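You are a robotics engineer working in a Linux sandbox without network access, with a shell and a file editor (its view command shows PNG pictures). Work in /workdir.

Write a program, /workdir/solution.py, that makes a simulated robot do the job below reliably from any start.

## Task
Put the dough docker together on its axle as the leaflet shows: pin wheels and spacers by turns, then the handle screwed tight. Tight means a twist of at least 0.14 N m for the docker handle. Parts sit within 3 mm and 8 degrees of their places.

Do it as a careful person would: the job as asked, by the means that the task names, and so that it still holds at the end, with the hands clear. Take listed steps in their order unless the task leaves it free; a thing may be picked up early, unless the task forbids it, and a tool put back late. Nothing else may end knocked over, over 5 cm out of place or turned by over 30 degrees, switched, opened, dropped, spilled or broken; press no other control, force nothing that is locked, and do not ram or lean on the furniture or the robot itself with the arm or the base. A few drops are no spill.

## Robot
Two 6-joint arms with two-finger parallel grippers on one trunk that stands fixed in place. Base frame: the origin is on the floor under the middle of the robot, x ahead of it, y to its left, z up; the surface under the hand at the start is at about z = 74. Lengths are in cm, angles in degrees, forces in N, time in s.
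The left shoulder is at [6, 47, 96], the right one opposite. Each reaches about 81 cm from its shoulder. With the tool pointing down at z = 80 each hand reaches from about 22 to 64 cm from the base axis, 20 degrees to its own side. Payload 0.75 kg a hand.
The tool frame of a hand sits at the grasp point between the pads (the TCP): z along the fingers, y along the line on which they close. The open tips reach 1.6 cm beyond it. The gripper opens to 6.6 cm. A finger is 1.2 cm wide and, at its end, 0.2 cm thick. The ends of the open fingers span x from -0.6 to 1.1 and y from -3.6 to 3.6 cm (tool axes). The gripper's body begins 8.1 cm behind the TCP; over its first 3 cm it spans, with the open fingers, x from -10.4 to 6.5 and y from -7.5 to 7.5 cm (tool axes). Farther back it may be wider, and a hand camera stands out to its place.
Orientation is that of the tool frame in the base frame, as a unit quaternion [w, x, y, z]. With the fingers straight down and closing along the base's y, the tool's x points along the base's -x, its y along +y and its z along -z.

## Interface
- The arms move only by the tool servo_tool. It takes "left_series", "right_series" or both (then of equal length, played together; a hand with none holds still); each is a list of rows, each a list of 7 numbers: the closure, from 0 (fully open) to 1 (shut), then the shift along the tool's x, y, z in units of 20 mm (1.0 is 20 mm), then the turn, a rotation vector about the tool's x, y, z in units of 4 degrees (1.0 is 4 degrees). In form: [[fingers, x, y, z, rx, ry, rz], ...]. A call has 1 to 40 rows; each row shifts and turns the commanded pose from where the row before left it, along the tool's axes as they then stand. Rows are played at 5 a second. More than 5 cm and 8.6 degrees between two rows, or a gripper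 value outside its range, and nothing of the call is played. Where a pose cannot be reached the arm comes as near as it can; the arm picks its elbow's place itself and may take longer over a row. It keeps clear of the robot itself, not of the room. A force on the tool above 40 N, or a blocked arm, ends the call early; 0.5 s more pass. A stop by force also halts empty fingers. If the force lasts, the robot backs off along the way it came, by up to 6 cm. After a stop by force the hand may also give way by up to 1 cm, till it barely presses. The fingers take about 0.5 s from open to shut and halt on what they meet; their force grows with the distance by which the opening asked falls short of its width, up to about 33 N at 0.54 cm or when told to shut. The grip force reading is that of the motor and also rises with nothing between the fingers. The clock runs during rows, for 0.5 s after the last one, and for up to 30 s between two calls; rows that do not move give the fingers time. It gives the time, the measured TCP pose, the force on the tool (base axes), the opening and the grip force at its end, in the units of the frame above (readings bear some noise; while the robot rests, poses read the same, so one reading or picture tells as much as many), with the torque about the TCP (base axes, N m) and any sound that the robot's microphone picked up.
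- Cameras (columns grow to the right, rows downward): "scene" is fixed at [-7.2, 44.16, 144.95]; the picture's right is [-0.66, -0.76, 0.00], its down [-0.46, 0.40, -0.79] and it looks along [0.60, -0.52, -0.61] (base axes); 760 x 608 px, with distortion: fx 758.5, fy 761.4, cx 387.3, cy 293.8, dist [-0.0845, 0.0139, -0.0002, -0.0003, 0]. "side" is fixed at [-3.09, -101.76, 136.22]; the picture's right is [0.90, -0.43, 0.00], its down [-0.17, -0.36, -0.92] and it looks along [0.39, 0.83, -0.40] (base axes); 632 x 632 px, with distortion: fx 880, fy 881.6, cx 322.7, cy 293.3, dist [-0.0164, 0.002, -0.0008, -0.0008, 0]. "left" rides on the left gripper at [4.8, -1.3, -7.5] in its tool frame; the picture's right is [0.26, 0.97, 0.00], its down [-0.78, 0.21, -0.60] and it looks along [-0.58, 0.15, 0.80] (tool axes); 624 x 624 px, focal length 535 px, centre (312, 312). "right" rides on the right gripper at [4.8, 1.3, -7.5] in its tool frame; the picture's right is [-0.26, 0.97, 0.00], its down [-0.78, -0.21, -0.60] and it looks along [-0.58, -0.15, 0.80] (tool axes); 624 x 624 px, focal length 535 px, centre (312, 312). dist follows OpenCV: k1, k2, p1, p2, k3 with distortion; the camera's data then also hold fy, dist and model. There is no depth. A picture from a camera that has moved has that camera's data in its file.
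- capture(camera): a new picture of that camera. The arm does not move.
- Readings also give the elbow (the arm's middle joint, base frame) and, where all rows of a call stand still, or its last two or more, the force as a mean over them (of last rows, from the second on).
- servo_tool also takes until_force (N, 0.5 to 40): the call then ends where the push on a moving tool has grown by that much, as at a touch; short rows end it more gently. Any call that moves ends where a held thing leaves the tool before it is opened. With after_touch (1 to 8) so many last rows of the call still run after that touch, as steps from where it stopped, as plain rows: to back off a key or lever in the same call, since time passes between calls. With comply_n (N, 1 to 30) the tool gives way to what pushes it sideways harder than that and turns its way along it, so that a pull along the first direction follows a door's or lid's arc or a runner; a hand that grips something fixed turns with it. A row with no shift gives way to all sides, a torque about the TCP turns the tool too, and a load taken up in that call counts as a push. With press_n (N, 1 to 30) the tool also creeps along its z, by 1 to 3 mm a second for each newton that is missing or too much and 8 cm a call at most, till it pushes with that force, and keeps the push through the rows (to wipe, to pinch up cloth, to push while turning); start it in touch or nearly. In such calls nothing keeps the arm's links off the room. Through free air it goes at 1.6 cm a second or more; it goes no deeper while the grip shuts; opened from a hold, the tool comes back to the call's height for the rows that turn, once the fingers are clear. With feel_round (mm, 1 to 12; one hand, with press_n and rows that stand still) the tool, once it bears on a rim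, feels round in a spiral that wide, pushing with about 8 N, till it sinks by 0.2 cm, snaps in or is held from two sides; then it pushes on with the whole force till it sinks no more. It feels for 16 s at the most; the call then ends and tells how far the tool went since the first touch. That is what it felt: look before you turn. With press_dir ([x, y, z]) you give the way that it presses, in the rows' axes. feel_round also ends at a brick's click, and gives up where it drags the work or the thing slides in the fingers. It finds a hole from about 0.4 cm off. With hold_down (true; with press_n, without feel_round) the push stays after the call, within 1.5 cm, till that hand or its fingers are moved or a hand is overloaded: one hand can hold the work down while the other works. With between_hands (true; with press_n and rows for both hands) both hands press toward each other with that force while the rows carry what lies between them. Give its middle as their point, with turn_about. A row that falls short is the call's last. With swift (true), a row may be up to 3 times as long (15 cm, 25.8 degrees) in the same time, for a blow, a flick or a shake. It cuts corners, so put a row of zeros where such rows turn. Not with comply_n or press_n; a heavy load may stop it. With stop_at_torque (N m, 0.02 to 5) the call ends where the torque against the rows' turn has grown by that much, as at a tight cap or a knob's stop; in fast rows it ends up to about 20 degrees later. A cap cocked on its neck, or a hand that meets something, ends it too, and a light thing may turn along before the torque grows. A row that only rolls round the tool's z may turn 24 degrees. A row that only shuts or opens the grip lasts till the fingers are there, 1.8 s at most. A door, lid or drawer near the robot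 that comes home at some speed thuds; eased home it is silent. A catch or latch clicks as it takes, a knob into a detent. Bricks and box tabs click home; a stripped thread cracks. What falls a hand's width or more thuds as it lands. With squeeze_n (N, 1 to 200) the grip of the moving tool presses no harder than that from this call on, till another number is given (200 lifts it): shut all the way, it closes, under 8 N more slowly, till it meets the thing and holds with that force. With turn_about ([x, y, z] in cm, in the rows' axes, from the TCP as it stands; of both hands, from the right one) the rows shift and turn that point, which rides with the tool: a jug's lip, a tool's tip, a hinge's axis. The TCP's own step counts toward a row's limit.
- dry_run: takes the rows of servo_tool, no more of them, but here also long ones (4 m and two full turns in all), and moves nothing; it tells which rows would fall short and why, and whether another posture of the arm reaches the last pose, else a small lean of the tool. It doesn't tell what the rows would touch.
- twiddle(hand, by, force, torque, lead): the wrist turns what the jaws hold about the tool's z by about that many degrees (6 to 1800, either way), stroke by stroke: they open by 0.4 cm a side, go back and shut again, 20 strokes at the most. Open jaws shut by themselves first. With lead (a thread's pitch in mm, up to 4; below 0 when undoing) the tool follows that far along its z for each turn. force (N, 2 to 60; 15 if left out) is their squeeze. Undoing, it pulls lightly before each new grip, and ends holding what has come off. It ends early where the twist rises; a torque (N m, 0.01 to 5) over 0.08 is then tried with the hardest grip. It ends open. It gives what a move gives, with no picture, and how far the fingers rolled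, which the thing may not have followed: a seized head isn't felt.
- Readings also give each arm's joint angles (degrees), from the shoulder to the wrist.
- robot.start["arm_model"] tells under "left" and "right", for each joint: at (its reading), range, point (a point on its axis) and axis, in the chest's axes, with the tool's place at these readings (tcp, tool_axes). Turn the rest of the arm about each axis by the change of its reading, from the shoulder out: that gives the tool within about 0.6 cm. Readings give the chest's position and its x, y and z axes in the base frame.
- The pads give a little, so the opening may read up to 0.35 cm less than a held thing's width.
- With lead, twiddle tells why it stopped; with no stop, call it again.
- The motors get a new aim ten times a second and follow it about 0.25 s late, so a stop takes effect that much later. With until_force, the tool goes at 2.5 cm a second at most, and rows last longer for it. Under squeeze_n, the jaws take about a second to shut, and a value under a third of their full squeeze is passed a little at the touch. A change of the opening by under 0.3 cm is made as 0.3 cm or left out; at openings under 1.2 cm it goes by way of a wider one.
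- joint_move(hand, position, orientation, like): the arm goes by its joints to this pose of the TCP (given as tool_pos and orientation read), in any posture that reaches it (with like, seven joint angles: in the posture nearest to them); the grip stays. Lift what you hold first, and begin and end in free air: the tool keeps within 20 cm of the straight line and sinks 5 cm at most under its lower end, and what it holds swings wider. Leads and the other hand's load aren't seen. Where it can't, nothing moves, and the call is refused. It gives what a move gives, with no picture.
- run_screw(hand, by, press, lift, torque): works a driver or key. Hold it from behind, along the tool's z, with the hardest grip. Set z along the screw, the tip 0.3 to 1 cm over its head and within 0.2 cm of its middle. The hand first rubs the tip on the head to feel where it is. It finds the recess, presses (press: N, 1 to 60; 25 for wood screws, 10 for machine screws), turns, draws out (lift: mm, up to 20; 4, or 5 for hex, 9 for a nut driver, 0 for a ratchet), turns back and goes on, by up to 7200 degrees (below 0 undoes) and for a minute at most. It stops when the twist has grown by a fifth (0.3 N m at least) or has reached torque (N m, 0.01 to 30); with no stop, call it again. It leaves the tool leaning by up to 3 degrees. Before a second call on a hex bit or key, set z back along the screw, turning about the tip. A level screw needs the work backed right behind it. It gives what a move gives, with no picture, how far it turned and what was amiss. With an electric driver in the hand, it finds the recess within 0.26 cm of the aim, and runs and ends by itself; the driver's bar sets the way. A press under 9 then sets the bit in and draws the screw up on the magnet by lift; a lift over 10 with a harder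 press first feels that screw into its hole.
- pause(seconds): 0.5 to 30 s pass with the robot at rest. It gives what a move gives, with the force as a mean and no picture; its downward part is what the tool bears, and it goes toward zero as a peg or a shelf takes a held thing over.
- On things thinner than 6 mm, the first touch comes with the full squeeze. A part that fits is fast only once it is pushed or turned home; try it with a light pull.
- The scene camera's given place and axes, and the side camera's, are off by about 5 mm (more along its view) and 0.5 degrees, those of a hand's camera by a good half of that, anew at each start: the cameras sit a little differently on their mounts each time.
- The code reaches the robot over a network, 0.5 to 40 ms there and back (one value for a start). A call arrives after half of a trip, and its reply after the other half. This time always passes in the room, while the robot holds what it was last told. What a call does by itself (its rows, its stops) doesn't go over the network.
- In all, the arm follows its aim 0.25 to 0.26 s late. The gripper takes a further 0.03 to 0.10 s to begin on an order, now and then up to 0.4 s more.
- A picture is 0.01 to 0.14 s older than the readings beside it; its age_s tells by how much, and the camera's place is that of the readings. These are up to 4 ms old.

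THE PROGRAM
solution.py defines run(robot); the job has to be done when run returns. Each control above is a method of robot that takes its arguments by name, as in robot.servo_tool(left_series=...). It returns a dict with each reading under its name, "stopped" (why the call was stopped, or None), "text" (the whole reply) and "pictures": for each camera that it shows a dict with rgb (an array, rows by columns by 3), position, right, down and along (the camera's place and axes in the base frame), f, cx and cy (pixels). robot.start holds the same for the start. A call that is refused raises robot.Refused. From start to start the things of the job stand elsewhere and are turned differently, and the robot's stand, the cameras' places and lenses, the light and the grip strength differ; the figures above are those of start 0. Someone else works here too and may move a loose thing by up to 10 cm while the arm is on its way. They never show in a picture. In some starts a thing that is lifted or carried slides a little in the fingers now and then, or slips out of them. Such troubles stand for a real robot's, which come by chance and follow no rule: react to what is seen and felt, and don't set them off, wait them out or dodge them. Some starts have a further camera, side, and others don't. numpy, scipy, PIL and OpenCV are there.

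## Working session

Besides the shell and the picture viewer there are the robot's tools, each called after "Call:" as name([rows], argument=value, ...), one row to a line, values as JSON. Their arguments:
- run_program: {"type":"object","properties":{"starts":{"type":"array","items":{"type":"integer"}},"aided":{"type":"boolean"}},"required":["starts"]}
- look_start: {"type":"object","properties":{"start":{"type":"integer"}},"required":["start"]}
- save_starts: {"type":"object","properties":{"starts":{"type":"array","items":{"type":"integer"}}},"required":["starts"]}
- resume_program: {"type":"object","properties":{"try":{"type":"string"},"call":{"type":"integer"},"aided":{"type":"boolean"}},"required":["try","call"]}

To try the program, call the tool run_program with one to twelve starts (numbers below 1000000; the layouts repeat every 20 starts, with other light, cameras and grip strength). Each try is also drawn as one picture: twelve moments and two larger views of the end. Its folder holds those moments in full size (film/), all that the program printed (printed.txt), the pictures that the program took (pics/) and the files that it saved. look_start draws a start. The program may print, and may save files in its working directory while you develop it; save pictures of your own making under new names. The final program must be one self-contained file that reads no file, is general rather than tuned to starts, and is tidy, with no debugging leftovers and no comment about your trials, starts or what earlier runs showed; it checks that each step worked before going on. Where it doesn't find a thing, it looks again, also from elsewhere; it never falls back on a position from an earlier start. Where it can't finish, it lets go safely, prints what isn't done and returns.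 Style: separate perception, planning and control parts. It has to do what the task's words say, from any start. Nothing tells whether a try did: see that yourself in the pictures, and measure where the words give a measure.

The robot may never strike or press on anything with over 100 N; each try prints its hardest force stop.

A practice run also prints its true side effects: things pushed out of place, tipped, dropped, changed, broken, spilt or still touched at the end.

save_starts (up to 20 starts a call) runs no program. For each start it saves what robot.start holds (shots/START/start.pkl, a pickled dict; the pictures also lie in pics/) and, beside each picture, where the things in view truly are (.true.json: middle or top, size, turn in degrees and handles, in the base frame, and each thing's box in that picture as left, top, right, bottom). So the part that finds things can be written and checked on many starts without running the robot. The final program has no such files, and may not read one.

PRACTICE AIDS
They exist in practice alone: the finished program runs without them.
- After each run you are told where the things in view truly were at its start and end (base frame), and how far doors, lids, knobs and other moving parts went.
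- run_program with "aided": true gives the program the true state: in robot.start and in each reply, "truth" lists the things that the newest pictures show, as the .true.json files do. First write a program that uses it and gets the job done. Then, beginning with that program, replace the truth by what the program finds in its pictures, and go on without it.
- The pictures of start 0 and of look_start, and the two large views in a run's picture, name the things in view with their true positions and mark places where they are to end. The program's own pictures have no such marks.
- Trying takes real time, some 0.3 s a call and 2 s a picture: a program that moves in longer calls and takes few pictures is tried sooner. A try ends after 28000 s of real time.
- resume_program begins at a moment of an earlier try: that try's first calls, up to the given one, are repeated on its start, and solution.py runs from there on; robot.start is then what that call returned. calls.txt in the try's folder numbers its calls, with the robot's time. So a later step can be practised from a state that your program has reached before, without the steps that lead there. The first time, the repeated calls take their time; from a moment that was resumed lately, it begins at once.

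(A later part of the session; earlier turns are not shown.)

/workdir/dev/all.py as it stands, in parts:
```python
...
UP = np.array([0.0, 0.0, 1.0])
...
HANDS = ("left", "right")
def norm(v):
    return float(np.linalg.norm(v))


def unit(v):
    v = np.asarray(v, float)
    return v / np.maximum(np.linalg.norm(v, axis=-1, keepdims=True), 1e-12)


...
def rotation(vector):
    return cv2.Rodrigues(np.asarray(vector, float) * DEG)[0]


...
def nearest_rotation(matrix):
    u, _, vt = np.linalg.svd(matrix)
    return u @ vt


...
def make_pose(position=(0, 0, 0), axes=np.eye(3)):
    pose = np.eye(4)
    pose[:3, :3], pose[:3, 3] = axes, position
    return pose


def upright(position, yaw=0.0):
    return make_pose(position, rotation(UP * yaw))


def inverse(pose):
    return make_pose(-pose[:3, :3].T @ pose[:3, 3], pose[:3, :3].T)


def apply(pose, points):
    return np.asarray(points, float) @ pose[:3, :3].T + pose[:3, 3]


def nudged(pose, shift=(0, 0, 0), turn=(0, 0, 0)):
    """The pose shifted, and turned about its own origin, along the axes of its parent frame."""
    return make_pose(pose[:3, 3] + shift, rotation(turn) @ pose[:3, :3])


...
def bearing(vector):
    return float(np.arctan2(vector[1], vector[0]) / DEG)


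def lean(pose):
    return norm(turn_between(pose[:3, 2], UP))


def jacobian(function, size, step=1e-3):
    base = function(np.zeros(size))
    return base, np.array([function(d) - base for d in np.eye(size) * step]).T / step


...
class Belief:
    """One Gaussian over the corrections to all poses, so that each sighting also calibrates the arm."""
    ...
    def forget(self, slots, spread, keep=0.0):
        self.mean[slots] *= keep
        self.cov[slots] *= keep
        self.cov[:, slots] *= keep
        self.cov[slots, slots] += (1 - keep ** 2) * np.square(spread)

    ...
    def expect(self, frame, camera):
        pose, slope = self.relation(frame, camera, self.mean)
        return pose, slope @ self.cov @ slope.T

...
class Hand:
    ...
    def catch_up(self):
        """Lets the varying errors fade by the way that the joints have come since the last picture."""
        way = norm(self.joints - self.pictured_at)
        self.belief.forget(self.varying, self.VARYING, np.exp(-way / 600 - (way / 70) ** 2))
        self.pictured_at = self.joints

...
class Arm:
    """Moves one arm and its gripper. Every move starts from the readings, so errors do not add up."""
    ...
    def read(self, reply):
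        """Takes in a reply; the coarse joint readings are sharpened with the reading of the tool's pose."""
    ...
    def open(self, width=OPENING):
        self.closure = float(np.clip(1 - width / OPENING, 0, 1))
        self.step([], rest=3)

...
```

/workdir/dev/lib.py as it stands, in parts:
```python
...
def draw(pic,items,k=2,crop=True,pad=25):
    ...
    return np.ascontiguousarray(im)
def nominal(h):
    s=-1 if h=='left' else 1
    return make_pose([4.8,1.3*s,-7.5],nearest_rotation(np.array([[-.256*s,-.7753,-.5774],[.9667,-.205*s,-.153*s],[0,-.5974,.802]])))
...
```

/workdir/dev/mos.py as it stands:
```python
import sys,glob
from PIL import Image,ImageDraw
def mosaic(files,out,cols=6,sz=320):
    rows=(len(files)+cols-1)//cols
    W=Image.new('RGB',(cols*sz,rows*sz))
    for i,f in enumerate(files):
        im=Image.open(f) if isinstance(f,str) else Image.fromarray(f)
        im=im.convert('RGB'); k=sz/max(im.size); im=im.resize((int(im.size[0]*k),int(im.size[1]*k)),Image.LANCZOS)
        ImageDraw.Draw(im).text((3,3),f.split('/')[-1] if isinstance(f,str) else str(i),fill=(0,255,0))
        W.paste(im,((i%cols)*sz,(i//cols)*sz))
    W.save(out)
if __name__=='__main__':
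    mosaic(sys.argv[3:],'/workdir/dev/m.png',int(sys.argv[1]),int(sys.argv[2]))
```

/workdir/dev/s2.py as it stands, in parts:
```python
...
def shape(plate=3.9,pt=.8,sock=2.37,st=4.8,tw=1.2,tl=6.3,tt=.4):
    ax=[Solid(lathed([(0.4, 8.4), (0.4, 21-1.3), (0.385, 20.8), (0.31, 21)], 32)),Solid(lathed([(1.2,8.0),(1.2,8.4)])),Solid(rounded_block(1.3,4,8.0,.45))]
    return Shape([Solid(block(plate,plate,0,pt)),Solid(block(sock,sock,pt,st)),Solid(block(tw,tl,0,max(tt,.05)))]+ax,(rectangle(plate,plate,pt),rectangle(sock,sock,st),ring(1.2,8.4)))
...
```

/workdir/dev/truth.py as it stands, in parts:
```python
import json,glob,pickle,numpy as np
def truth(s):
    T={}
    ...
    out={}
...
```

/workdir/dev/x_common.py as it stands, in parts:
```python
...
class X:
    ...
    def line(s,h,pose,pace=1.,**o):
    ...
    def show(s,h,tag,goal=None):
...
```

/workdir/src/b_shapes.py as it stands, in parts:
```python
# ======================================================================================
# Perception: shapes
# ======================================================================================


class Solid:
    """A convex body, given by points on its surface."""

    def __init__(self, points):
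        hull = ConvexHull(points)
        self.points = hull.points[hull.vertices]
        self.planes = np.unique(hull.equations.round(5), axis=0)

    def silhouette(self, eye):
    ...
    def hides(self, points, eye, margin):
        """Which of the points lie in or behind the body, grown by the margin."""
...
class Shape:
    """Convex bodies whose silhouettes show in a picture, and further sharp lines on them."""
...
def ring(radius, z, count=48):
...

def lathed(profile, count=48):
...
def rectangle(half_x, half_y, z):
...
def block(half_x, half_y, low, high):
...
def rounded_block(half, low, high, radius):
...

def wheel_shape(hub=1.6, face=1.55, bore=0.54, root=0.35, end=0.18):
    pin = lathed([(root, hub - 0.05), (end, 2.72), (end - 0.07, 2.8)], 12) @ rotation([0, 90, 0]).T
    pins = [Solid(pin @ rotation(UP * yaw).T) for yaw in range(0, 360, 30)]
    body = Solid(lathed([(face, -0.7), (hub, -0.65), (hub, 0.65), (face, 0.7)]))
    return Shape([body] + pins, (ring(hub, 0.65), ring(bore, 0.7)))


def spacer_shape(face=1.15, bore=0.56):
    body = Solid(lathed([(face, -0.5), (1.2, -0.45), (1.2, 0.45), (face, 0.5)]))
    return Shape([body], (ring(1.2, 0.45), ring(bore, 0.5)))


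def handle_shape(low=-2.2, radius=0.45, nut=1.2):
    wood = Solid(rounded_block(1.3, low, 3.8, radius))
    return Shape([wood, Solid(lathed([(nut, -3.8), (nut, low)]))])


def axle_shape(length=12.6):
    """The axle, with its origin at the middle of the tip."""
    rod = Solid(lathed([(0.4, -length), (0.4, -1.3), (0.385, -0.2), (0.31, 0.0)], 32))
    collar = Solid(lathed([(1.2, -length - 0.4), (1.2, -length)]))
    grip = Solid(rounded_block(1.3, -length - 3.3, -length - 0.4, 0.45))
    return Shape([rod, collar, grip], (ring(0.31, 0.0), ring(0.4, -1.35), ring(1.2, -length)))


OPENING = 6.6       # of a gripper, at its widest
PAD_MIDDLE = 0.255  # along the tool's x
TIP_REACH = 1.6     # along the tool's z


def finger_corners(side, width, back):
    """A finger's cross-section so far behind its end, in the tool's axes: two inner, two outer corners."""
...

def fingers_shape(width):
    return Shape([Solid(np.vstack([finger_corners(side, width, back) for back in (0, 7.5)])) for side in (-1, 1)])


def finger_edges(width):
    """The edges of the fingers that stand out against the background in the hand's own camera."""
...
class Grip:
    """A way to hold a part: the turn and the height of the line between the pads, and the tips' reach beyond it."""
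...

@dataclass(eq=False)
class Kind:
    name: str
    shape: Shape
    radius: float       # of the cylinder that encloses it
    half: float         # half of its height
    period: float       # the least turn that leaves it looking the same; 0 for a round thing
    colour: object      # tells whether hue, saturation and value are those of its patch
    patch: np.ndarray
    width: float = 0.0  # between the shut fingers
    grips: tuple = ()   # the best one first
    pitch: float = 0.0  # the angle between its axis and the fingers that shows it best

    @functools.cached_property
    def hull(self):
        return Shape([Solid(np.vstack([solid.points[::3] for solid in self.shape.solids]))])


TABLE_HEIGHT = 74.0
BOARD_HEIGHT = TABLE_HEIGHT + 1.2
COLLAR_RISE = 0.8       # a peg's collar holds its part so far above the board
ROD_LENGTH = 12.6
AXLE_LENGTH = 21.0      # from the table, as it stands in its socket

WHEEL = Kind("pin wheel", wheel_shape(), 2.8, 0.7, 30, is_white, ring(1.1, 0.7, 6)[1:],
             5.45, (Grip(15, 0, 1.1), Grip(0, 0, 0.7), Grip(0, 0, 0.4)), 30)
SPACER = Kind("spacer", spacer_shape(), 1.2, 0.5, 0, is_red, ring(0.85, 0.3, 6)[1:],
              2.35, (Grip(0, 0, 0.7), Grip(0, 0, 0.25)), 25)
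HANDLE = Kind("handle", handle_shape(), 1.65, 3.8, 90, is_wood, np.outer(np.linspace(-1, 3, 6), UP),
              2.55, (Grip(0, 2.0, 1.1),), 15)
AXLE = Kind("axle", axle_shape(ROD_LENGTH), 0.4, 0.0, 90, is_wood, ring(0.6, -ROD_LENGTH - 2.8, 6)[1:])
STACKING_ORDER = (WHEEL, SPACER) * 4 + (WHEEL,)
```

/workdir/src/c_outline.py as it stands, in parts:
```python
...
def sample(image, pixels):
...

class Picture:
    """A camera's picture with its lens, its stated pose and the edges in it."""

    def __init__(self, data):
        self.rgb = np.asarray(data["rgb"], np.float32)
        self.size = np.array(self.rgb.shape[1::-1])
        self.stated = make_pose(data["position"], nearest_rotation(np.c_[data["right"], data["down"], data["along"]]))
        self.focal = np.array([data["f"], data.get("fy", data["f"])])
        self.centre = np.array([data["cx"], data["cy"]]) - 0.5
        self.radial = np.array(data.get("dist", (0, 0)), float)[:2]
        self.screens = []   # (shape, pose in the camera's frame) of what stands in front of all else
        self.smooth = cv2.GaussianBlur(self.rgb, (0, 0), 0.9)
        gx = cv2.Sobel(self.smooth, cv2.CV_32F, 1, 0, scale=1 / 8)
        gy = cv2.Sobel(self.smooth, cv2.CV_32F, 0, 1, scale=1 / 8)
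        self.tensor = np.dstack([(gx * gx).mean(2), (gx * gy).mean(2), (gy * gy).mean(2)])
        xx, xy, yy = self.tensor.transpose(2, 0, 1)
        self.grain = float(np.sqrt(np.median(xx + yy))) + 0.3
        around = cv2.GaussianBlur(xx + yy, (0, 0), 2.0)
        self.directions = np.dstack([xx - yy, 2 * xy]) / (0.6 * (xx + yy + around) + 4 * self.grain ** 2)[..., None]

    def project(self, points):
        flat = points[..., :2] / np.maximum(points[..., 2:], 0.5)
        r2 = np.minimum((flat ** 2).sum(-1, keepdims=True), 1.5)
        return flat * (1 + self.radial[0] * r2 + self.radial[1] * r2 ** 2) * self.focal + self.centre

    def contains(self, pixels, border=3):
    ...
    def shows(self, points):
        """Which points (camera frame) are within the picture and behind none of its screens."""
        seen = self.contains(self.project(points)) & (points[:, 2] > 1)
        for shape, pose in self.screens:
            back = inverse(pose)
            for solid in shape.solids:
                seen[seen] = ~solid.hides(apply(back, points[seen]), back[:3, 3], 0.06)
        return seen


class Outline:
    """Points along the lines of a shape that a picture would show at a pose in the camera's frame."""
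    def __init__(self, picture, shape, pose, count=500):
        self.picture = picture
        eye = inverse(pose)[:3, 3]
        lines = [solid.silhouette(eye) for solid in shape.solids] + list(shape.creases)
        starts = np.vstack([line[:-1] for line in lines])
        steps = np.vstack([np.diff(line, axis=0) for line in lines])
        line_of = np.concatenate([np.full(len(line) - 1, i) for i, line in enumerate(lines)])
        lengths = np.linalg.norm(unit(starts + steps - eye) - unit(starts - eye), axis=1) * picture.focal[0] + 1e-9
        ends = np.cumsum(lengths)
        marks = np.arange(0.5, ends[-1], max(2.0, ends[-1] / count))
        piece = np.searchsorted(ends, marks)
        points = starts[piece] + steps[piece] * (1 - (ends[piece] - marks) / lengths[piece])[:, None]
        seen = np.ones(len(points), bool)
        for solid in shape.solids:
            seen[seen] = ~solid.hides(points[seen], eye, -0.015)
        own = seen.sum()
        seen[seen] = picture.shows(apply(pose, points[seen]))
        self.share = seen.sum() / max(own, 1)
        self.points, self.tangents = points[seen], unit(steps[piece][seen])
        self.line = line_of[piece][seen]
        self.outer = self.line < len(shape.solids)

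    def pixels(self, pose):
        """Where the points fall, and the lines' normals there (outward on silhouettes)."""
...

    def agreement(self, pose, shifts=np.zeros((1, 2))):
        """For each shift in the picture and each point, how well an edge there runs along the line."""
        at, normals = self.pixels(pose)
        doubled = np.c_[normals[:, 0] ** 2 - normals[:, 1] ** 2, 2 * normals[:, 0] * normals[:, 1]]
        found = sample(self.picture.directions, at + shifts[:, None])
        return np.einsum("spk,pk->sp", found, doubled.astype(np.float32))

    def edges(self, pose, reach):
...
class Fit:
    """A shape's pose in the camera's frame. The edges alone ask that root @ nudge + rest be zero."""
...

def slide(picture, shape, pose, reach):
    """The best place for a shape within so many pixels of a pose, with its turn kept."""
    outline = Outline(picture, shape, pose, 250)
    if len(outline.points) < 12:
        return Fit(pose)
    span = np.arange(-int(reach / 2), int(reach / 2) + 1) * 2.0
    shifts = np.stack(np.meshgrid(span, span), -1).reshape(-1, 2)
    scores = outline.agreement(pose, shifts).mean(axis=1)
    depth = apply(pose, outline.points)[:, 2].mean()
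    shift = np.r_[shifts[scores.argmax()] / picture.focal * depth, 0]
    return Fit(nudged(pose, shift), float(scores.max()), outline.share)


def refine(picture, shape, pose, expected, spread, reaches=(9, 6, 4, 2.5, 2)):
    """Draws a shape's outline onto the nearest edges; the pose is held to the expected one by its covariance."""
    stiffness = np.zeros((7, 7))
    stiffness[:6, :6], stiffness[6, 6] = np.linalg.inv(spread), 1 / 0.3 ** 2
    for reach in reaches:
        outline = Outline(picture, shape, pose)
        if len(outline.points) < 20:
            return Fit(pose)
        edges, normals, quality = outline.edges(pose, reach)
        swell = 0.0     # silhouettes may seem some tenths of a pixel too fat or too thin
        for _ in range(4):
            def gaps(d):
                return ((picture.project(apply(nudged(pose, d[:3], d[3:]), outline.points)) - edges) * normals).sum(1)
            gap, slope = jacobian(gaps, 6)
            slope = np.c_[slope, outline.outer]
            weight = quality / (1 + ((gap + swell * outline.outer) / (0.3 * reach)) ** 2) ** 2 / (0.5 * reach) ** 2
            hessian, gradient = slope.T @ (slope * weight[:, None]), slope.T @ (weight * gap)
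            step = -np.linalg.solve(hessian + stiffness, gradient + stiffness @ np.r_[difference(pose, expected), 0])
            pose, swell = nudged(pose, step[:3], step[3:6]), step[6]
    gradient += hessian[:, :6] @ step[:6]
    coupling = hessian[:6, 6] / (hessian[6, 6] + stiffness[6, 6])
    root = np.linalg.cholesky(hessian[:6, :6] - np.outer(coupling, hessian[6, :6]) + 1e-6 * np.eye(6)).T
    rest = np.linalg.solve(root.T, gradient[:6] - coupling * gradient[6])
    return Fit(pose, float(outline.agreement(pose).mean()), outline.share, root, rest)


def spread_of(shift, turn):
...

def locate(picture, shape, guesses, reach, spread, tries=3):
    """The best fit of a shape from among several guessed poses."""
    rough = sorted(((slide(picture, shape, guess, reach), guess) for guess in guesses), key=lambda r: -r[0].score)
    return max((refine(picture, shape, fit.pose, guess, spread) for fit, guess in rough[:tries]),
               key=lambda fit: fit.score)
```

View /workdir/dev/m.png

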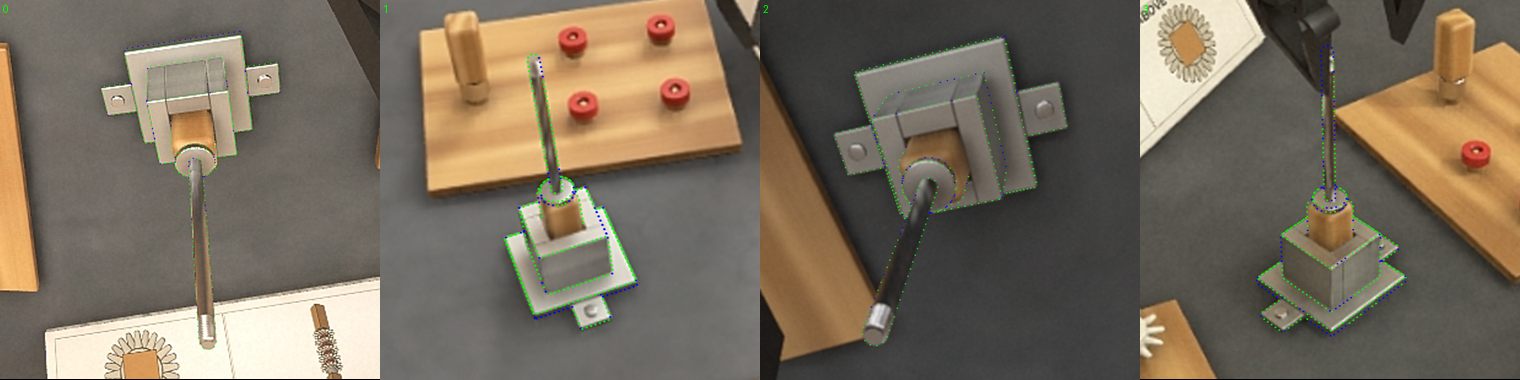

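```bash
cd /workdir && cp -r src dev/src_v0 && python3 - <<'E'
import re
p='src/b_shapes.py'; s=open(p).read()
s=s.replace('''def axle_shape(length=12.6):
    """The axle, with its origin at the middle of the tip."""
    rod = Solid(lathed([(0.4, -length), (0.4, -1.3), (0.385, -0.2), (0.31, 0.0)], 32))
    collar = Solid(lathed([(1.2, -length - 0.4), (1.2, -length)]))
    grip = Solid(rounded_block(1.3, -length - 3.3, -length - 0.4, 0.45))
    return Shape([rod, collar, grip], (ring(0.31, 0.0), ring(0.4, -1.35), ring(1.2, -length)))


OPENING = 6.6       # of a gripper, at its widest
PAD_MIDDLE = 0.255  # along the tool's x
TIP_REACH = 1.6     # along the tool's z
''','''def axle_shape():
    """The axle, with its origin at the middle of the tip."""
    rod = Solid(lathed([(0.4, -ROD_LENGTH), (0.4, -1.3), (0.385, -0.2), (0.31, 0.0)], 32))
    collar = Solid(lathed([(1.2, -ROD_LENGTH - 0.4), (1.2, -ROD_LENGTH)]))
    grip = Solid(rounded_block(1.3, -ROD_LENGTH - 3.9, -ROD_LENGTH - 0.4, 0.45))
    return Shape([rod, collar, grip], (ring(0.31, 0.0), ring(0.4, -1.35), ring(1.2, -ROD_LENGTH)))


def socket_shape():
    """The axle's stand, with its origin where the axle's tip is."""
    plate, socket, tabs = (top - AXLE_LENGTH for top in (0.55, 4.85, 0.4))
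    solids = block(2.57, 2.57, plate, socket), block(3.95, 3.95, -AXLE_LENGTH, plate), block(1.12, 6.15, -AXLE_LENGTH, tabs)
    return Shape([Solid(points) for points in solids], (rectangle(3.95, 3.95, plate), rectangle(2.57, 2.57, socket)))


def stand_shape():
    socket, axle = socket_shape(), axle_shape()
    return Shape(socket.solids + axle.solids, socket.creases + axle.creases)
''')
s=s.replace('''# ======================================================================================


class Solid:''','''# ======================================================================================

TABLE_HEIGHT = 74.0
BOARD_HEIGHT = TABLE_HEIGHT + 1.2
COLLAR_RISE = 0.8       # a peg's collar holds its part so far above the board
ROD_LENGTH = 12.6
AXLE_LENGTH = 21.0      # from the table, as it stands in its socket
OPENING = 6.6           # of a gripper, at its widest
PAD_MIDDLE = 0.255      # along the tool's x
TIP_REACH = 1.6         # along the tool's z


class Solid:''')
s=s.replace('''def wheel_shape(hub=1.6, face=1.55, bore=0.54, root=0.35, end=0.18):
    pin = lathed([(root, hub - 0.05), (end, 2.72), (end - 0.07, 2.8)], 12) @ rotation([0, 90, 0]).T
    pins = [Solid(pin @ rotation(UP * yaw).T) for yaw in range(0, 360, 30)]
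    body = Solid(lathed([(face, -0.7), (hub, -0.65), (hub, 0.65), (face, 0.7)]))
    return Shape([body] + pins, (ring(hub, 0.65), ring(bore, 0.7)))


def spacer_shape(face=1.15, bore=0.56):
    body = Solid(lathed([(face, -0.5), (1.2, -0.45), (1.2, 0.45), (face, 0.5)]))
    return Shape([body], (ring(1.2, 0.45), ring(bore, 0.5)))


def handle_shape(low=-2.2, radius=0.45, nut=1.2):
    wood = Solid(rounded_block(1.3, low, 3.8, radius))
    return Shape([wood, Solid(lathed([(nut, -3.8), (nut, low)]))])
''','''def wheel_shape():
    pin = lathed([(0.35, 1.55), (0.18, 2.72), (0.11, 2.8)], 12) @ rotation([0, 90, 0]).T
    pins = [Solid(pin @ rotation(UP * yaw).T) for yaw in range(0, 360, 30)]
    hub = Solid(lathed([(1.55, -0.7), (1.6, -0.65), (1.6, 0.65), (1.55, 0.7)]))
    return Shape([hub] + pins, (ring(1.6, 0.65), ring(0.54, 0.7)))


def spacer_shape():
    body = Solid(lathed([(1.15, -0.5), (1.2, -0.45), (1.2, 0.45), (1.15, 0.5)]))
    return Shape([body], (ring(1.2, 0.45), ring(0.56, 0.5)))


def handle_shape():
    wood, nut = rounded_block(1.3, -2.2, 3.8, 0.45), lathed([(1.2, -3.8), (1.2, -2.2)])
    return Shape([Solid(wood), Solid(nut)])
''')
s=s.replace('''def fingers_shape(width):
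    return Shape([Solid(np.vstack([finger_corners(side, width, back) for back in (0, 7.5)])) for side in (-1, 1)])
''','''def finger_solids(width):
    return [Solid(np.vstack([finger_corners(side, width, back) for back in (0, 7.5)])) for side in (-1, 1)]
''')
i=s.index('@dataclass(eq=False)\nclass Kind')
s=s[:i]+'''@dataclass(eq=False)
class Kind:
    name: str
    shape: Shape
    bulk: Solid         # a plain body for what it hides
    period: float       # the least turn that leaves it looking the same; 0 for a round thing
    colour: object      # tells whether hue, saturation and value are those of its patch
    patch: np.ndarray
    radius: float = 0.0  # of the cylinder that encloses it
    half: float = 0.0   # from its origin down to its foot
    width: float = 0.0  # between the shut fingers
    grips: tuple = ()   # the best one first
    pitch: float = 0.0  # the best angle between its axis and the fingers

    def rests(self, toppled):
        """The poses in which it is looked for, over the room's origin."""
        ground = TABLE_HEIGHT if self is STAND else BOARD_HEIGHT
        if not toppled:
            return [upright(UP * (ground + self.half), yaw) for yaw in np.arange(0, self.period or 1, 10)]
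        if self is WHEEL:
            return [nudged(pose, turn=rotation(UP * way) @ [22, 0, 0])
                    for pose in self.rests(False) for way in range(0, 360, 45)]
        return [make_pose(UP * (ground + 0.5), rotation(UP * way) @ rotation([0, 90, 0])) for way in range(0, 360, 10)]


WHEEL = Kind("pin wheel", wheel_shape(), Solid(lathed([(1.6, -0.7), (2.8, -0.1), (2.8, 0.1), (1.6, 0.7)], 12)),
             30, is_white, ring(1.1, 0.7, 6)[1:], radius=2.8, half=0.7, width=5.45,
             grips=(Grip(15, 0, 1.1), Grip(0, 0, 0.7), Grip(0, 0, 0.4)), pitch=30)
SPACER = Kind("spacer", spacer_shape(), Solid(lathed([(1.2, -0.5), (1.2, 0.5)], 16)),
              0, is_red, ring(0.85, 0.3, 6)[1:], radius=1.2, half=0.5, width=2.35,
              grips=(Grip(0, 0, 0.7), Grip(0, 0, 0.25)), pitch=25)
HANDLE = Kind("handle", handle_shape(), Solid(block(1.3, 1.3, -3.8, 3.8)),
              90, is_wood, np.outer(np.linspace(-1, 3, 6), UP), radius=1.65, half=3.8, width=2.55,
              grips=(Grip(0, 2.0, 1.1),), pitch=15)
AXLE = Kind("axle", axle_shape(), Solid(lathed([(0.42, -ROD_LENGTH), (0.42, 0)], 8)), 0, is_wood, np.zeros((0, 3)))
STAND = Kind("axle's stand", stand_shape(), socket_shape().solids[0],
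             180, is_wood, ring(0.4, -ROD_LENGTH - 3.2, 6)[1:], radius=4.5, half=AXLE_LENGTH)
ORDER = (WHEEL, SPACER) * 4 + (WHEEL, HANDLE)
'''
open(p,'w').write(s)

p='src/c_outline.py'; s=open(p).read()
i=s.index('class Picture'); j=s.index('        gx = cv2.Sobel')
s=s[:i]+'''class Picture:
    """A picture with its lens and the edges in it."""

    def __init__(self, rgb, focal, centre, radial, screens):
        self.rgb, self.focal, self.centre, self.radial = rgb, focal, centre, radial
        self.screens = screens      # (solid, pose in the camera's frame) of what may stand in the way
        self.size = np.array(rgb.shape[1::-1])
        self.smooth = cv2.GaussianBlur(rgb, (0, 0), 0.9)
'''+s[j:]
s=s.replace('''    def project(self, points):''','''    @classmethod
    def of(cls, data):
        return cls(np.asarray(data["rgb"], np.float32), np.array([data["f"], data.get("fy", data["f"])]),
                   np.array([data["cx"], data["cy"]]) - 0.5, np.array(data.get("dist", (0, 0)), float)[:2], [])

    @functools.cached_property
    def halved(self):
        return Picture(cv2.resize(self.rgb, None, fx=0.5, fy=0.5, interpolation=cv2.INTER_AREA),
                       self.focal / 2, (self.centre - 0.5) / 2, self.radial, self.screens)

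    def coarse(self, depth):
        """The picture, shrunk till it has at most 18 pixels to the cm at this depth."""
        return self if self.focal[0] / max(depth, 7.5) < 18 else self.halved.coarse(depth)

    def colours(self, points):
        """Hue, saturation and value where some rows of points (camera frame) fall."""
        return cv2.cvtColor(sample(self.smooth, self.project(points)), cv2.COLOR_RGB2HSV).transpose(2, 0, 1)

    @functools.cached_property
    def paper_value(self):
        """A brightness between that of the table and that of paper."""
        _, saturation, value = cv2.cvtColor(self.smooth[::4, ::4], cv2.COLOR_RGB2HSV).transpose(2, 0, 1)
        return max(125.0, 1.5 * np.percentile(np.append(value[saturation < 0.33], 0), 40))

    def project(self, points):''')
s=s.replace('''        for shape, pose in self.screens:
            back = inverse(pose)
            for solid in shape.solids:
                seen[seen] = ~solid.hides(apply(back, points[seen]), back[:3, 3], 0.06)
''','''        for solid, pose in self.screens:
            back = inverse(pose)
            seen[seen] = ~solid.hides(apply(back, points[seen]), back[:3, 3], 0.06)
''')
s=s.replace('''        self.line = line_of[piece][seen]
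        self.outer = self.line < len(shape.solids)
''','''        self.outer = line_of[piece][seen] < len(shape.solids)
        self.scant = len(self.points) < 12
''')
s=s.replace('''    def agreement(self, pose, shifts=np.zeros((1, 2))):
        """For each shift in the picture and each point, how well an edge there runs along the line."""
        at, normals = self.pixels(pose)
        doubled = np.c_[normals[:, 0] ** 2 - normals[:, 1] ** 2, 2 * normals[:, 0] * normals[:, 1]]
        found = sample(self.picture.directions, at + shifts[:, None])
        return np.einsum("spk,pk->sp", found, doubled.astype(np.float32))
''','''    def agreement(self, pose, shifts=np.zeros((1, 3))):
        """For each small shift of the pose and each point, how well an edge there runs along the line."""
        at, normals = self.pixels(pose)
        flow = self.picture.project(apply(pose, self.points) + 0.1 * np.eye(3)[:, None]) - at
        found = sample(self.picture.directions, at + np.tensordot(shifts / 0.1, flow, 1))
        doubled = np.c_[normals[:, 0] ** 2 - normals[:, 1] ** 2, 2 * normals[:, 0] * normals[:, 1]]
        return np.einsum("spk,pk->sp", found, doubled.astype(np.float32))
''')
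i=s.index('def slide('); j=s.index('def refine(')
s=s[:i]+'''def square_grid(reach, step):
    span = np.arange(-int(reach / step), int(reach / step) + 1) * step
    return np.stack(np.meshgrid(span, span, [0.0]), -1).reshape(-1, 3)


def slide(picture, shape, pose, shifts):
    """The best of some shifts of a shape from a pose."""
    outline = Outline(picture, shape, pose, 160)
    if outline.scant or not len(shifts):
        return Fit(pose)
    scores = outline.agreement(pose, shifts).mean(axis=1)
    return Fit(nudged(pose, shifts[scores.argmax()]), float(scores.max()), outline.share)


'''+s[j:]
s=s.replace("spread, reaches=(9, 6, 4, 2.5, 2)):","spread, reaches):").replace("if len(outline.points) < 20:","if outline.scant:")
i=s.index('def locate(')
s=s[:i]+'''def guesses(outline, pose, spread, most):
    """Poses that span the likely changes of an outline's form, and sideways shifts that span the rest."""
    at, normals = outline.pixels(pose)
    flow = jacobian(lambda d: outline.pixels(nudged(pose, d[:3], d[3:]))[0].ravel(), 6)[1]
    root = np.linalg.cholesky(spread)
    drift = np.linalg.lstsq(flow[:, :2], flow @ root, rcond=None)[0]
    warp = np.einsum("pk,pkd->pd", normals, (flow @ root - flow[:, :2] @ drift).reshape(-1, 2, 6))
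    _, sizes, ways = np.linalg.svd(warp / np.sqrt(len(at)), full_matrices=False)
    for spacing in 1.4 * 1.15 ** np.arange(30):
        steps = np.maximum(spacing / (sizes[:4] + 1e-6), 0.35)
        grid = np.array(list(itertools.product(*(np.arange(-(2.8 // step), 2.8 // step + 1) * step for step in steps))))
        grid = grid[np.linalg.norm(grid, axis=1) < 2.9]
        if len(grid) <= most:
            break
    pixel = np.sqrt(len(at)) / norm(flow[:, 0])
    shifts = square_grid(min(3 * np.linalg.norm(drift, 2) + 3 * pixel, 60 * pixel), 1.5 * pixel)
    root[:2] -= drift
    return [nudged(pose, d[:3], d[3:]) for d in grid @ ways[:4] @ root.T], shifts


def locate(picture, shape, expected, spread, most=30):
    """The best fit of a shape that is expected at a pose with some covariance, from at most so many guesses."""
    outline = Outline(picture.coarse(expected[2, 3]), shape, expected, 160)
    if outline.scant:
        return Fit(expected)
    poses, shifts = guesses(outline, expected, spread, most)
    fits = [slide(outline.picture, shape, pose, shifts) for pose in poses]
    for level, count, reaches in ((outline.picture, 3 + most // 30, (4, 2.5)), (picture, 2, (6, 4, 2.5, 2))):
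        best = sorted(fits, key=lambda fit: -fit.score)[:count]
        fits = [refine(level, shape, fit.pose, expected, 2 * spread, reaches) for fit in best]
    return max(fits, key=lambda fit: fit.score)


'''
open(p,'w').write(s)
E
cat > src/e_scene.py <<'E'
# ======================================================================================
# Perception: the scene
# ======================================================================================

WORK_AREA = (np.arange(17.5, 75, 5), np.arange(-67.5, 50, 5))   # the middles of the cells that are searched
CELL = square_grid(2.6, 0.2)


class Thing(Frame):
    def __init__(self, belief, kind, pose, spread, parent=None):
        super().__init__(belief, pose, spread, parent)
        self.kind = kind

    @property
    def toppled(self):
        return lean(self.pose) > 50

    @property
    def ground(self):
        """The height of the surface round a part that lies loose."""
        upness = abs(self.pose[2, 2])
        lowest = self.place[2] - self.kind.half * upness - self.kind.width / 2 * np.sqrt(max(1 - upness ** 2, 0))
        return lowest - COLLAR_RISE * (lowest > BOARD_HEIGHT + COLLAR_RISE / 2)


class Camera(Frame):
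    """A camera in the room or on an arm. One on an arm finds its own place from the fingers in its picture."""

    def __init__(self, belief, data, arm=None):
        pose = make_pose(data["position"], nearest_rotation(np.c_[data["right"], data["down"], data["along"]]))
        self.arm = arm
        if not arm:
            super().__init__(belief, pose, [0.6] * 3 + [0.6] * 3)
            return
        super().__init__(belief, inverse(arm.tool) @ pose, [0.3] * 3 + [0.4] * 3, arm.hand)
        fit = locate(Picture.of(data), finger_edges(arm.width), *belief.expect(arm.hand, self))
        if fit.score > 0.4:
            belief.absorb(arm.hand, self, fit, spread_of(0.02, 0.4))


class Scene:
    """What is known of the things: the stand with its axle, the loose parts, the held one and those on the axle."""

    def __init__(self, robot, belief, arms):
        self.robot, self.belief = robot, belief
        self.cameras = {name: Camera(belief, data, arms.get(name)) for name, data in robot.start["pictures"].items()}
        self.stand = self.axle = self.held = None
        self.loose, self.stack = [], []

    def view(self, name):
        return View(self, self.cameras[name], Picture.of(self.robot.capture(camera=name)["pictures"][name]))

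    def things(self):
        return [thing for thing in (self.stand, self.axle, self.held, *self.stack, *self.loose) if thing]

    def missing(self, kind):
        return (STAND, *ORDER).count(kind) - sum(thing.kind is kind for thing in self.things())

    def add(self, thing):
        if thing.kind is STAND:
            self.stand, self.axle = thing, Thing(self.belief, AXLE, np.eye(4), np.zeros(6), thing)
            self.stir()
        else:
            self.loose.append(thing)

    def stir(self):
        """Allows for the play of the axle in its socket and of the parts on it, after they were touched."""
        self.belief.forget(self.axle.slots, [0.06, 0.06, 0.02, 0.2, 0.2, 2.0], keep=0.6)
        for part in self.stack:
            self.belief.forget(part.slots, [0.08, 0.08, 0.03, 0.4, 0.4, 3.0], keep=0.6)

    def seat(self, kind):
        """How high above the axle's tip the middle of the next part comes to rest."""
        return sum(2 * part.kind.half for part in self.stack) + kind.half - ROD_LENGTH

    def cylinders(self, spared=None):
        """Pose, radius and half height of cylinders that enclose what stands, or may stand, on the table."""
        if not self.stand:
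            return [(make_pose([50, 0, TABLE_HEIGHT]), 100.0, AXLE_LENGTH)]
        found = [(part.pose, part.kind.radius, part.kind.half) for part in self.loose + self.stack
                 if part is not spared]
        for top, radius in ((0, 0.4), (-ROD_LENGTH, 1.7), (-16.1, 3.6)):
            half = (AXLE_LENGTH + top) / 2
            found.append((self.stand.pose @ make_pose(UP * (top - half)), radius, half))
        return found


class View:
    """One picture of the scene, in which known things are sighted and new ones searched for."""

    def __init__(self, scene, camera, picture):
        self.scene, self.belief, self.camera, self.picture = scene, scene.belief, camera, picture
        self.fingers = finger_solids(camera.arm.width) if camera.arm else []
        self.least_score = 0.5 if camera.arm else 0.42
        if camera.arm:
            camera.arm.hand.catch_up()

    def screen_all_but(self, spared):
        into_camera = inverse(self.camera.pose)
        self.picture.screens[:] = [(finger, inverse(self.camera.local)) for finger in self.fingers] + [
            (thing.kind.bulk, into_camera @ thing.pose) for thing in self.scene.things()
            if thing is not spared and not (thing.kind is AXLE and thing.parent is spared)]

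    def convincing(self, kind, fit):
        patch = apply(fit.pose, kind.patch)
        patch = patch[self.picture.shows(patch)]
        coloured = len(patch) < 2 or kind.colour(*self.picture.colours(patch[None])).mean() >= 0.5
        return fit.score > self.least_score and coloured

    def absorb(self, thing, fit, gate):
        """Takes in a fit. Its size, and so its distance, is less sure than the rest, and a round thing's turn is void."""
        along_ray = np.r_[fit.pose[:3, 3] * (0.015 if thing.kind is AXLE else 0.005), 0, 0, 0]
        about_axis = np.r_[0, 0, 0, fit.pose[:3, 2] * (0 if thing.kind.period else 30)]
        doubt = spread_of(0.015 + 0.0005 * fit.pose[2, 3], 0.4 + 0.02 * fit.pose[2, 3])
        doubt += np.outer(along_ray, along_ray) + np.outer(about_axis, about_axis)
        return self.belief.absorb(thing, self.camera, fit, doubt, gate)

    def share(self, thing):
        """How much of a thing's outline this picture should show."""
        self.screen_all_but(thing)
        return Outline(self.picture, thing.kind.shape, inverse(self.camera.pose) @ thing.pose, 160).share

    def sight(self, thing, most=30):
        """Looks for a thing where it is believed to be, and corrects the belief; tells whether it is there."""
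        self.screen_all_but(thing)
        expected, spread = self.belief.expect(thing, self.camera)
        fit = locate(self.picture, thing.kind.shape, expected, spread + spread_of(0.1, 0.7), most)
        return self.convincing(thing.kind, fit) and self.absorb(thing, fit, gate=40)

    def scan(self, kind, toppled):
        """Rough fits of a kind in each cell of the work area, where the picture has its colour."""
        into_camera = inverse(self.camera.pose)
        shifts = CELL @ into_camera[:3, :3].T
        rests = kind.rests(toppled)
        for x, y in itertools.product(*WORK_AREA):
            for pose in into_camera @ make_pose([x, y, 0]) @ rests:
                if pose[2, 3] < 8 or not self.picture.contains(self.picture.project(apply(pose, kind.patch[0])), -30):
                    break
                likely = kind.colour(*self.picture.colours(apply(pose, kind.patch) + shifts[:, None])).mean(axis=1)
                if likely.max() < 0.3:
                    break
                if likely.max() > 0.8:
                    yield slide(self.picture.coarse(pose[2, 3]), kind.shape, pose, shifts[likely > 0.8])

    def on_paper(self, kind, fit):
        around = apply(make_pose(fit.pose[:3, 3]), ring(1.5 * kind.radius + 0.5, 0, 24))
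        _, saturation, value = self.picture.colours(around[None])
        return np.mean((saturation < 0.33) & (value > self.picture.paper_value)) > 0.5

    def candidates(self, kind, toppled):
        """Convincing fits of a kind that are none of the known things, the best first."""
        self.screen_all_but(None)
        taken = [apply(inverse(self.camera.pose), thing.place) for thing in self.scene.things() if thing.kind is kind]
        fits = []
        for rough in sorted(self.scan(kind, toppled), key=lambda fit: -fit.score):
            place = rough.pose[:3, 3]
            if rough.score < 0.15 or len(fits) >= self.scene.missing(kind) + 5:
                break
            if rough.share > 0.6 and all(norm(place - other) > kind.radius for other in taken):
                taken.append(place)
                along_ray = np.r_[1.5 * unit(place), 0, 0, 0]
                spread = spread_of(0.2, 6.0 if toppled else 3.0) + np.outer(along_ray, along_ray)
                fits.append(locate(self.picture, kind.shape, rough.pose, spread))
        return sorted((fit for fit in fits if fit.share > 0.6 and self.convincing(kind, fit)
                       and not self.on_paper(kind, fit)), key=lambda fit: -fit.score)

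    def search(self, kind, toppled=False):
        """Adds to the scene what the picture shows of the missing things of a kind."""
        if self.scene.missing(kind) <= 0:
            return
        for fit in self.candidates(kind, toppled)[:self.scene.missing(kind)]:
            pose = self.camera.pose @ fit.pose
            if not toppled:
                pose = upright([*pose[:2, 3], kind.rests(False)[0][2, 3]], bearing(pose[:, 0]))
            level = [0.1, 0.1, 0.1] if kind is STAND else [1.2, 5.0, 5.0]
            thing = Thing(self.belief, kind, pose, [5.0, 5.0, *level, 10.0 if kind.period or toppled else 0.1])
            if self.absorb(thing, fit, gate=30):
                self.scene.add(thing)

    def take_stock(self):
        """Sights the loose things in view, drops those that are gone and searches for the missing ones."""
        if self.scene.stand and self.share(self.scene.stand) > 0.5:
            self.sight(self.scene.stand)
        for part in list(self.scene.loose):
            share = self.share(part)
            if share > 0.6 and not self.sight(part) and share > 0.95 and self.camera.arm:
                self.scene.loose.remove(part)
        for kind in (STAND, WHEEL, SPACER, HANDLE):
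            self.search(kind)


E
python3 - <<'E'
p='/workdir/dev/lib.py'; s=open(p).read()
s=s[:s.index('def nominal')]+'''
class Fake:
    Refused=RuntimeError
    def __init__(s,st): s.start=st
    def capture(s,camera): return s.start
def world(s):
    st=pickle.load(open(f'/workdir/shots/{s}/start.pkl','rb')) if isinstance(s,int) else s
    r=Fake(st); b=Belief(); arms={h:Arm(r,h,b) for h in HANDS}; arms['left'].other=arms['right']; arms['right'].other=arms['left']
    return Scene(r,b,arms),arms
TN={'pin wheel':'pin wheel','spacer':'spacer','handle':'docker handle',"axle's stand":'docker axle','axle':'docker axle'}
'''
open(p,'w').write(s)
E
cat > dev/s3.py <<'E'
from lib import *
import multiprocessing as mp
cv2.setNumThreads(1)
def one(s):
    t0=time.time(); sc,arms=world(s); T=truth(s); out=[]
    oc=View.candidates; cv=View.convincing; log=[]
    def conv(self,kind,fit):
        r=cv(self,kind,fit)
        p=(self.camera.pose@fit.pose)[:3,3]; e=min(norm(p[:2]-t['centre'][:2]) for t in T[TN[kind.name]])
        log.append((kind.name[:1],fit.score,e,r,self.on_paper(kind,fit),fit.share)); return r
    View.convincing=conv
    for c in sys.argv[1].split(','):
        if c in sc.cameras:
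            log.clear(); sc.view(c).take_stock()
            out.append(c+' '+' '.join('%s[%.2f/%.2f]'%(k,min([l[1] for l in log if l[0]==k and l[2]<2.5],default=0),max([l[1] for l in log if l[0]==k and l[2]>=2.5 and not l[4] and l[5]>.6],default=0)) for k in 'apsh'))
    View.convincing=cv
    E=[min(norm(t.place[:2]-x['centre'][:2]) for x in T[TN[t.kind.name]]) for t in sc.things()]
    return f"{s} miss {[sc.missing(k) for k in(STAND,WHEEL,SPACER,HANDLE)]} err {max(E):.1f} t {time.time()-t0:.0f} "+' | '.join(out)
for l in mp.Pool(2).imap(one,eval(sys.argv[2])): print(l,flush=True)
E
cd dev && export OMP_NUM_THREADS=1 OPENBLAS_NUM_THREADS=1 && python3 s3.py scene "range(20)"
```

```text
0 miss [0, 0, 1, 0] err 1.0 t 10 scene a[0.71/0.26] p[0.65/0.18] s[0.71/0.00] h[0.38/0.37]
1 miss [0, 0, 0, 0] err 0.8 t 10 scene a[0.78/0.20] p[0.65/0.20] s[0.64/0.00] h[0.72/0.43]
2 miss [0, 0, 0, 0] err 17.9 t 8 scene a[0.69/0.20] p[0.45/0.15] s[0.72/0.00] h[0.45/0.49]
3 miss [0, 0, 0, 0] err 1.6 t 11 scene a[0.62/0.25] p[0.70/0.00] s[0.45/0.00] h[0.65/0.52]
4 miss [0, 0, 1, 1] err 0.9 t 9 scene a[0.67/0.23] p[0.61/0.19] s[0.59/0.00] h[0.00/0.31]
5 miss [0, 2, 0, 0] err 54.1 t 8 scene a[0.76/0.23] p[0.44/0.15] s[0.79/0.00] h[0.42/0.49]
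6 miss [0, 0, 0, 1] err 1.1 t 10 scene a[0.67/0.27] p[0.71/0.19] s[0.73/0.00] h[0.32/0.34]
7 miss [0, 0, 0, 0] err 1.5 t 9 scene a[0.69/0.17] p[0.45/0.21] s[0.79/0.00] h[0.54/0.32]
8 miss [0, 0, 0, 0] err 1.4 t 9 scene a[0.70/0.23] p[0.56/0.24] s[0.81/0.00] h[0.42/0.33]
9 miss [0, 0, 0, 0] err 0.8 t 10 scene a[0.76/0.24] p[0.63/0.21] s[0.87/0.00] h[0.36/0.45]
10 miss [0, 0, 0, 0] err 9.7 t 9 scene a[0.71/0.24] p[0.52/0.19] s[0.83/0.00] h[0.50/0.53]
11 miss [0, 0, 0, 1] err 1.6 t 8 scene a[0.68/0.22] p[0.46/0.20] s[0.77/0.00] h[0.41/0.40]
12 miss [0, 0, 0, 0] err 1.3 t 8 scene a[0.69/0.25] p[0.43/0.18] s[0.74/0.00] h[0.54/0.37]
13 miss [0, 0, 0, 0] err 48.3 t 9 scene a[0.76/0.20] p[0.70/0.00] s[0.47/0.00] h[0.00/0.52]
14 miss [0, 0, 0, 1] err 0.7 t 9 scene a[0.69/0.26] p[0.58/0.25] s[0.90/0.00] h[0.40/0.40]
15 miss [0, 0, 0, 0] err 1.5 t 14 scene a[0.74/0.29] p[0.46/0.21] s[0.77/0.00] h[0.48/0.46]
16 miss [0, 0, 1, 0] err 44.6 t 9 scene a[0.73/0.27] p[0.71/0.00] s[0.66/0.00] h[0.34/0.42]
17 miss [0, 0, 1, 0] err 1.9 t 9 scene a[0.69/0.23] p[0.62/0.00] s[0.25/0.00] h[0.61/0.48]
18 miss [0, 0, 0, 0] err 2.0 t 10 scene a[0.70/0.21] p[0.51/0.15] s[0.81/0.00] h[0.34/0.34]
19 miss [0, 0, 0, 0] err 0.9 t 9 scene a[0.70/0.23] p[0.70/0.16] s[0.73/0.00] h[0.32/0.34]
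```

```bash
cd /workdir/dev && cat > s4.py <<'E'
from lib import *
ims=[]
for s in (0,2,5,6,9,10,13,16,18,19):
    sc,arms=world(s); v=sc.view('scene'); t=truth(s)['docker handle'][0]
    G=inverse(v.camera.pose)@upright(t['centre'],t['yaw']); f=locate(v.picture,HANDLE.shape,G,spread_of(.6,1))
    u=v.picture.project(f.pose[:3,3]).astype(int); r=45
    im=v.picture.rgb[max(u[1]-r,0):u[1]+r,max(u[0]-r,0):u[0]+r].astype(np.uint8)
    fs=[]; cv=v.convincing; v.convincing=lambda k,f:True
    fs=[x for x in v.candidates(HANDLE,False) if norm(x.pose[:2,3]-G[:2,3])>3]
    ims+=[im,draw(v.picture,[(HANDLE.shape,fs[0].pose)],3,pad=12)]; print(s,'%.2f %.2f'%(f.score,fs[0].score))
mosaic(ims[::2][:5]+ims[1::2][:5]+ims[::2][5:]+ims[1::2][5:],'m.png',5,270)
E
python3 s4.py
```

```text
0 0.62 0.36
2 0.40 0.47
5 0.38 0.51
6 0.25 0.36
9 0.50 0.48
10 0.48 0.53
13 0.14 0.49
16 0.37 0.39
18 0.39 0.46
19 0.59 0.36
```

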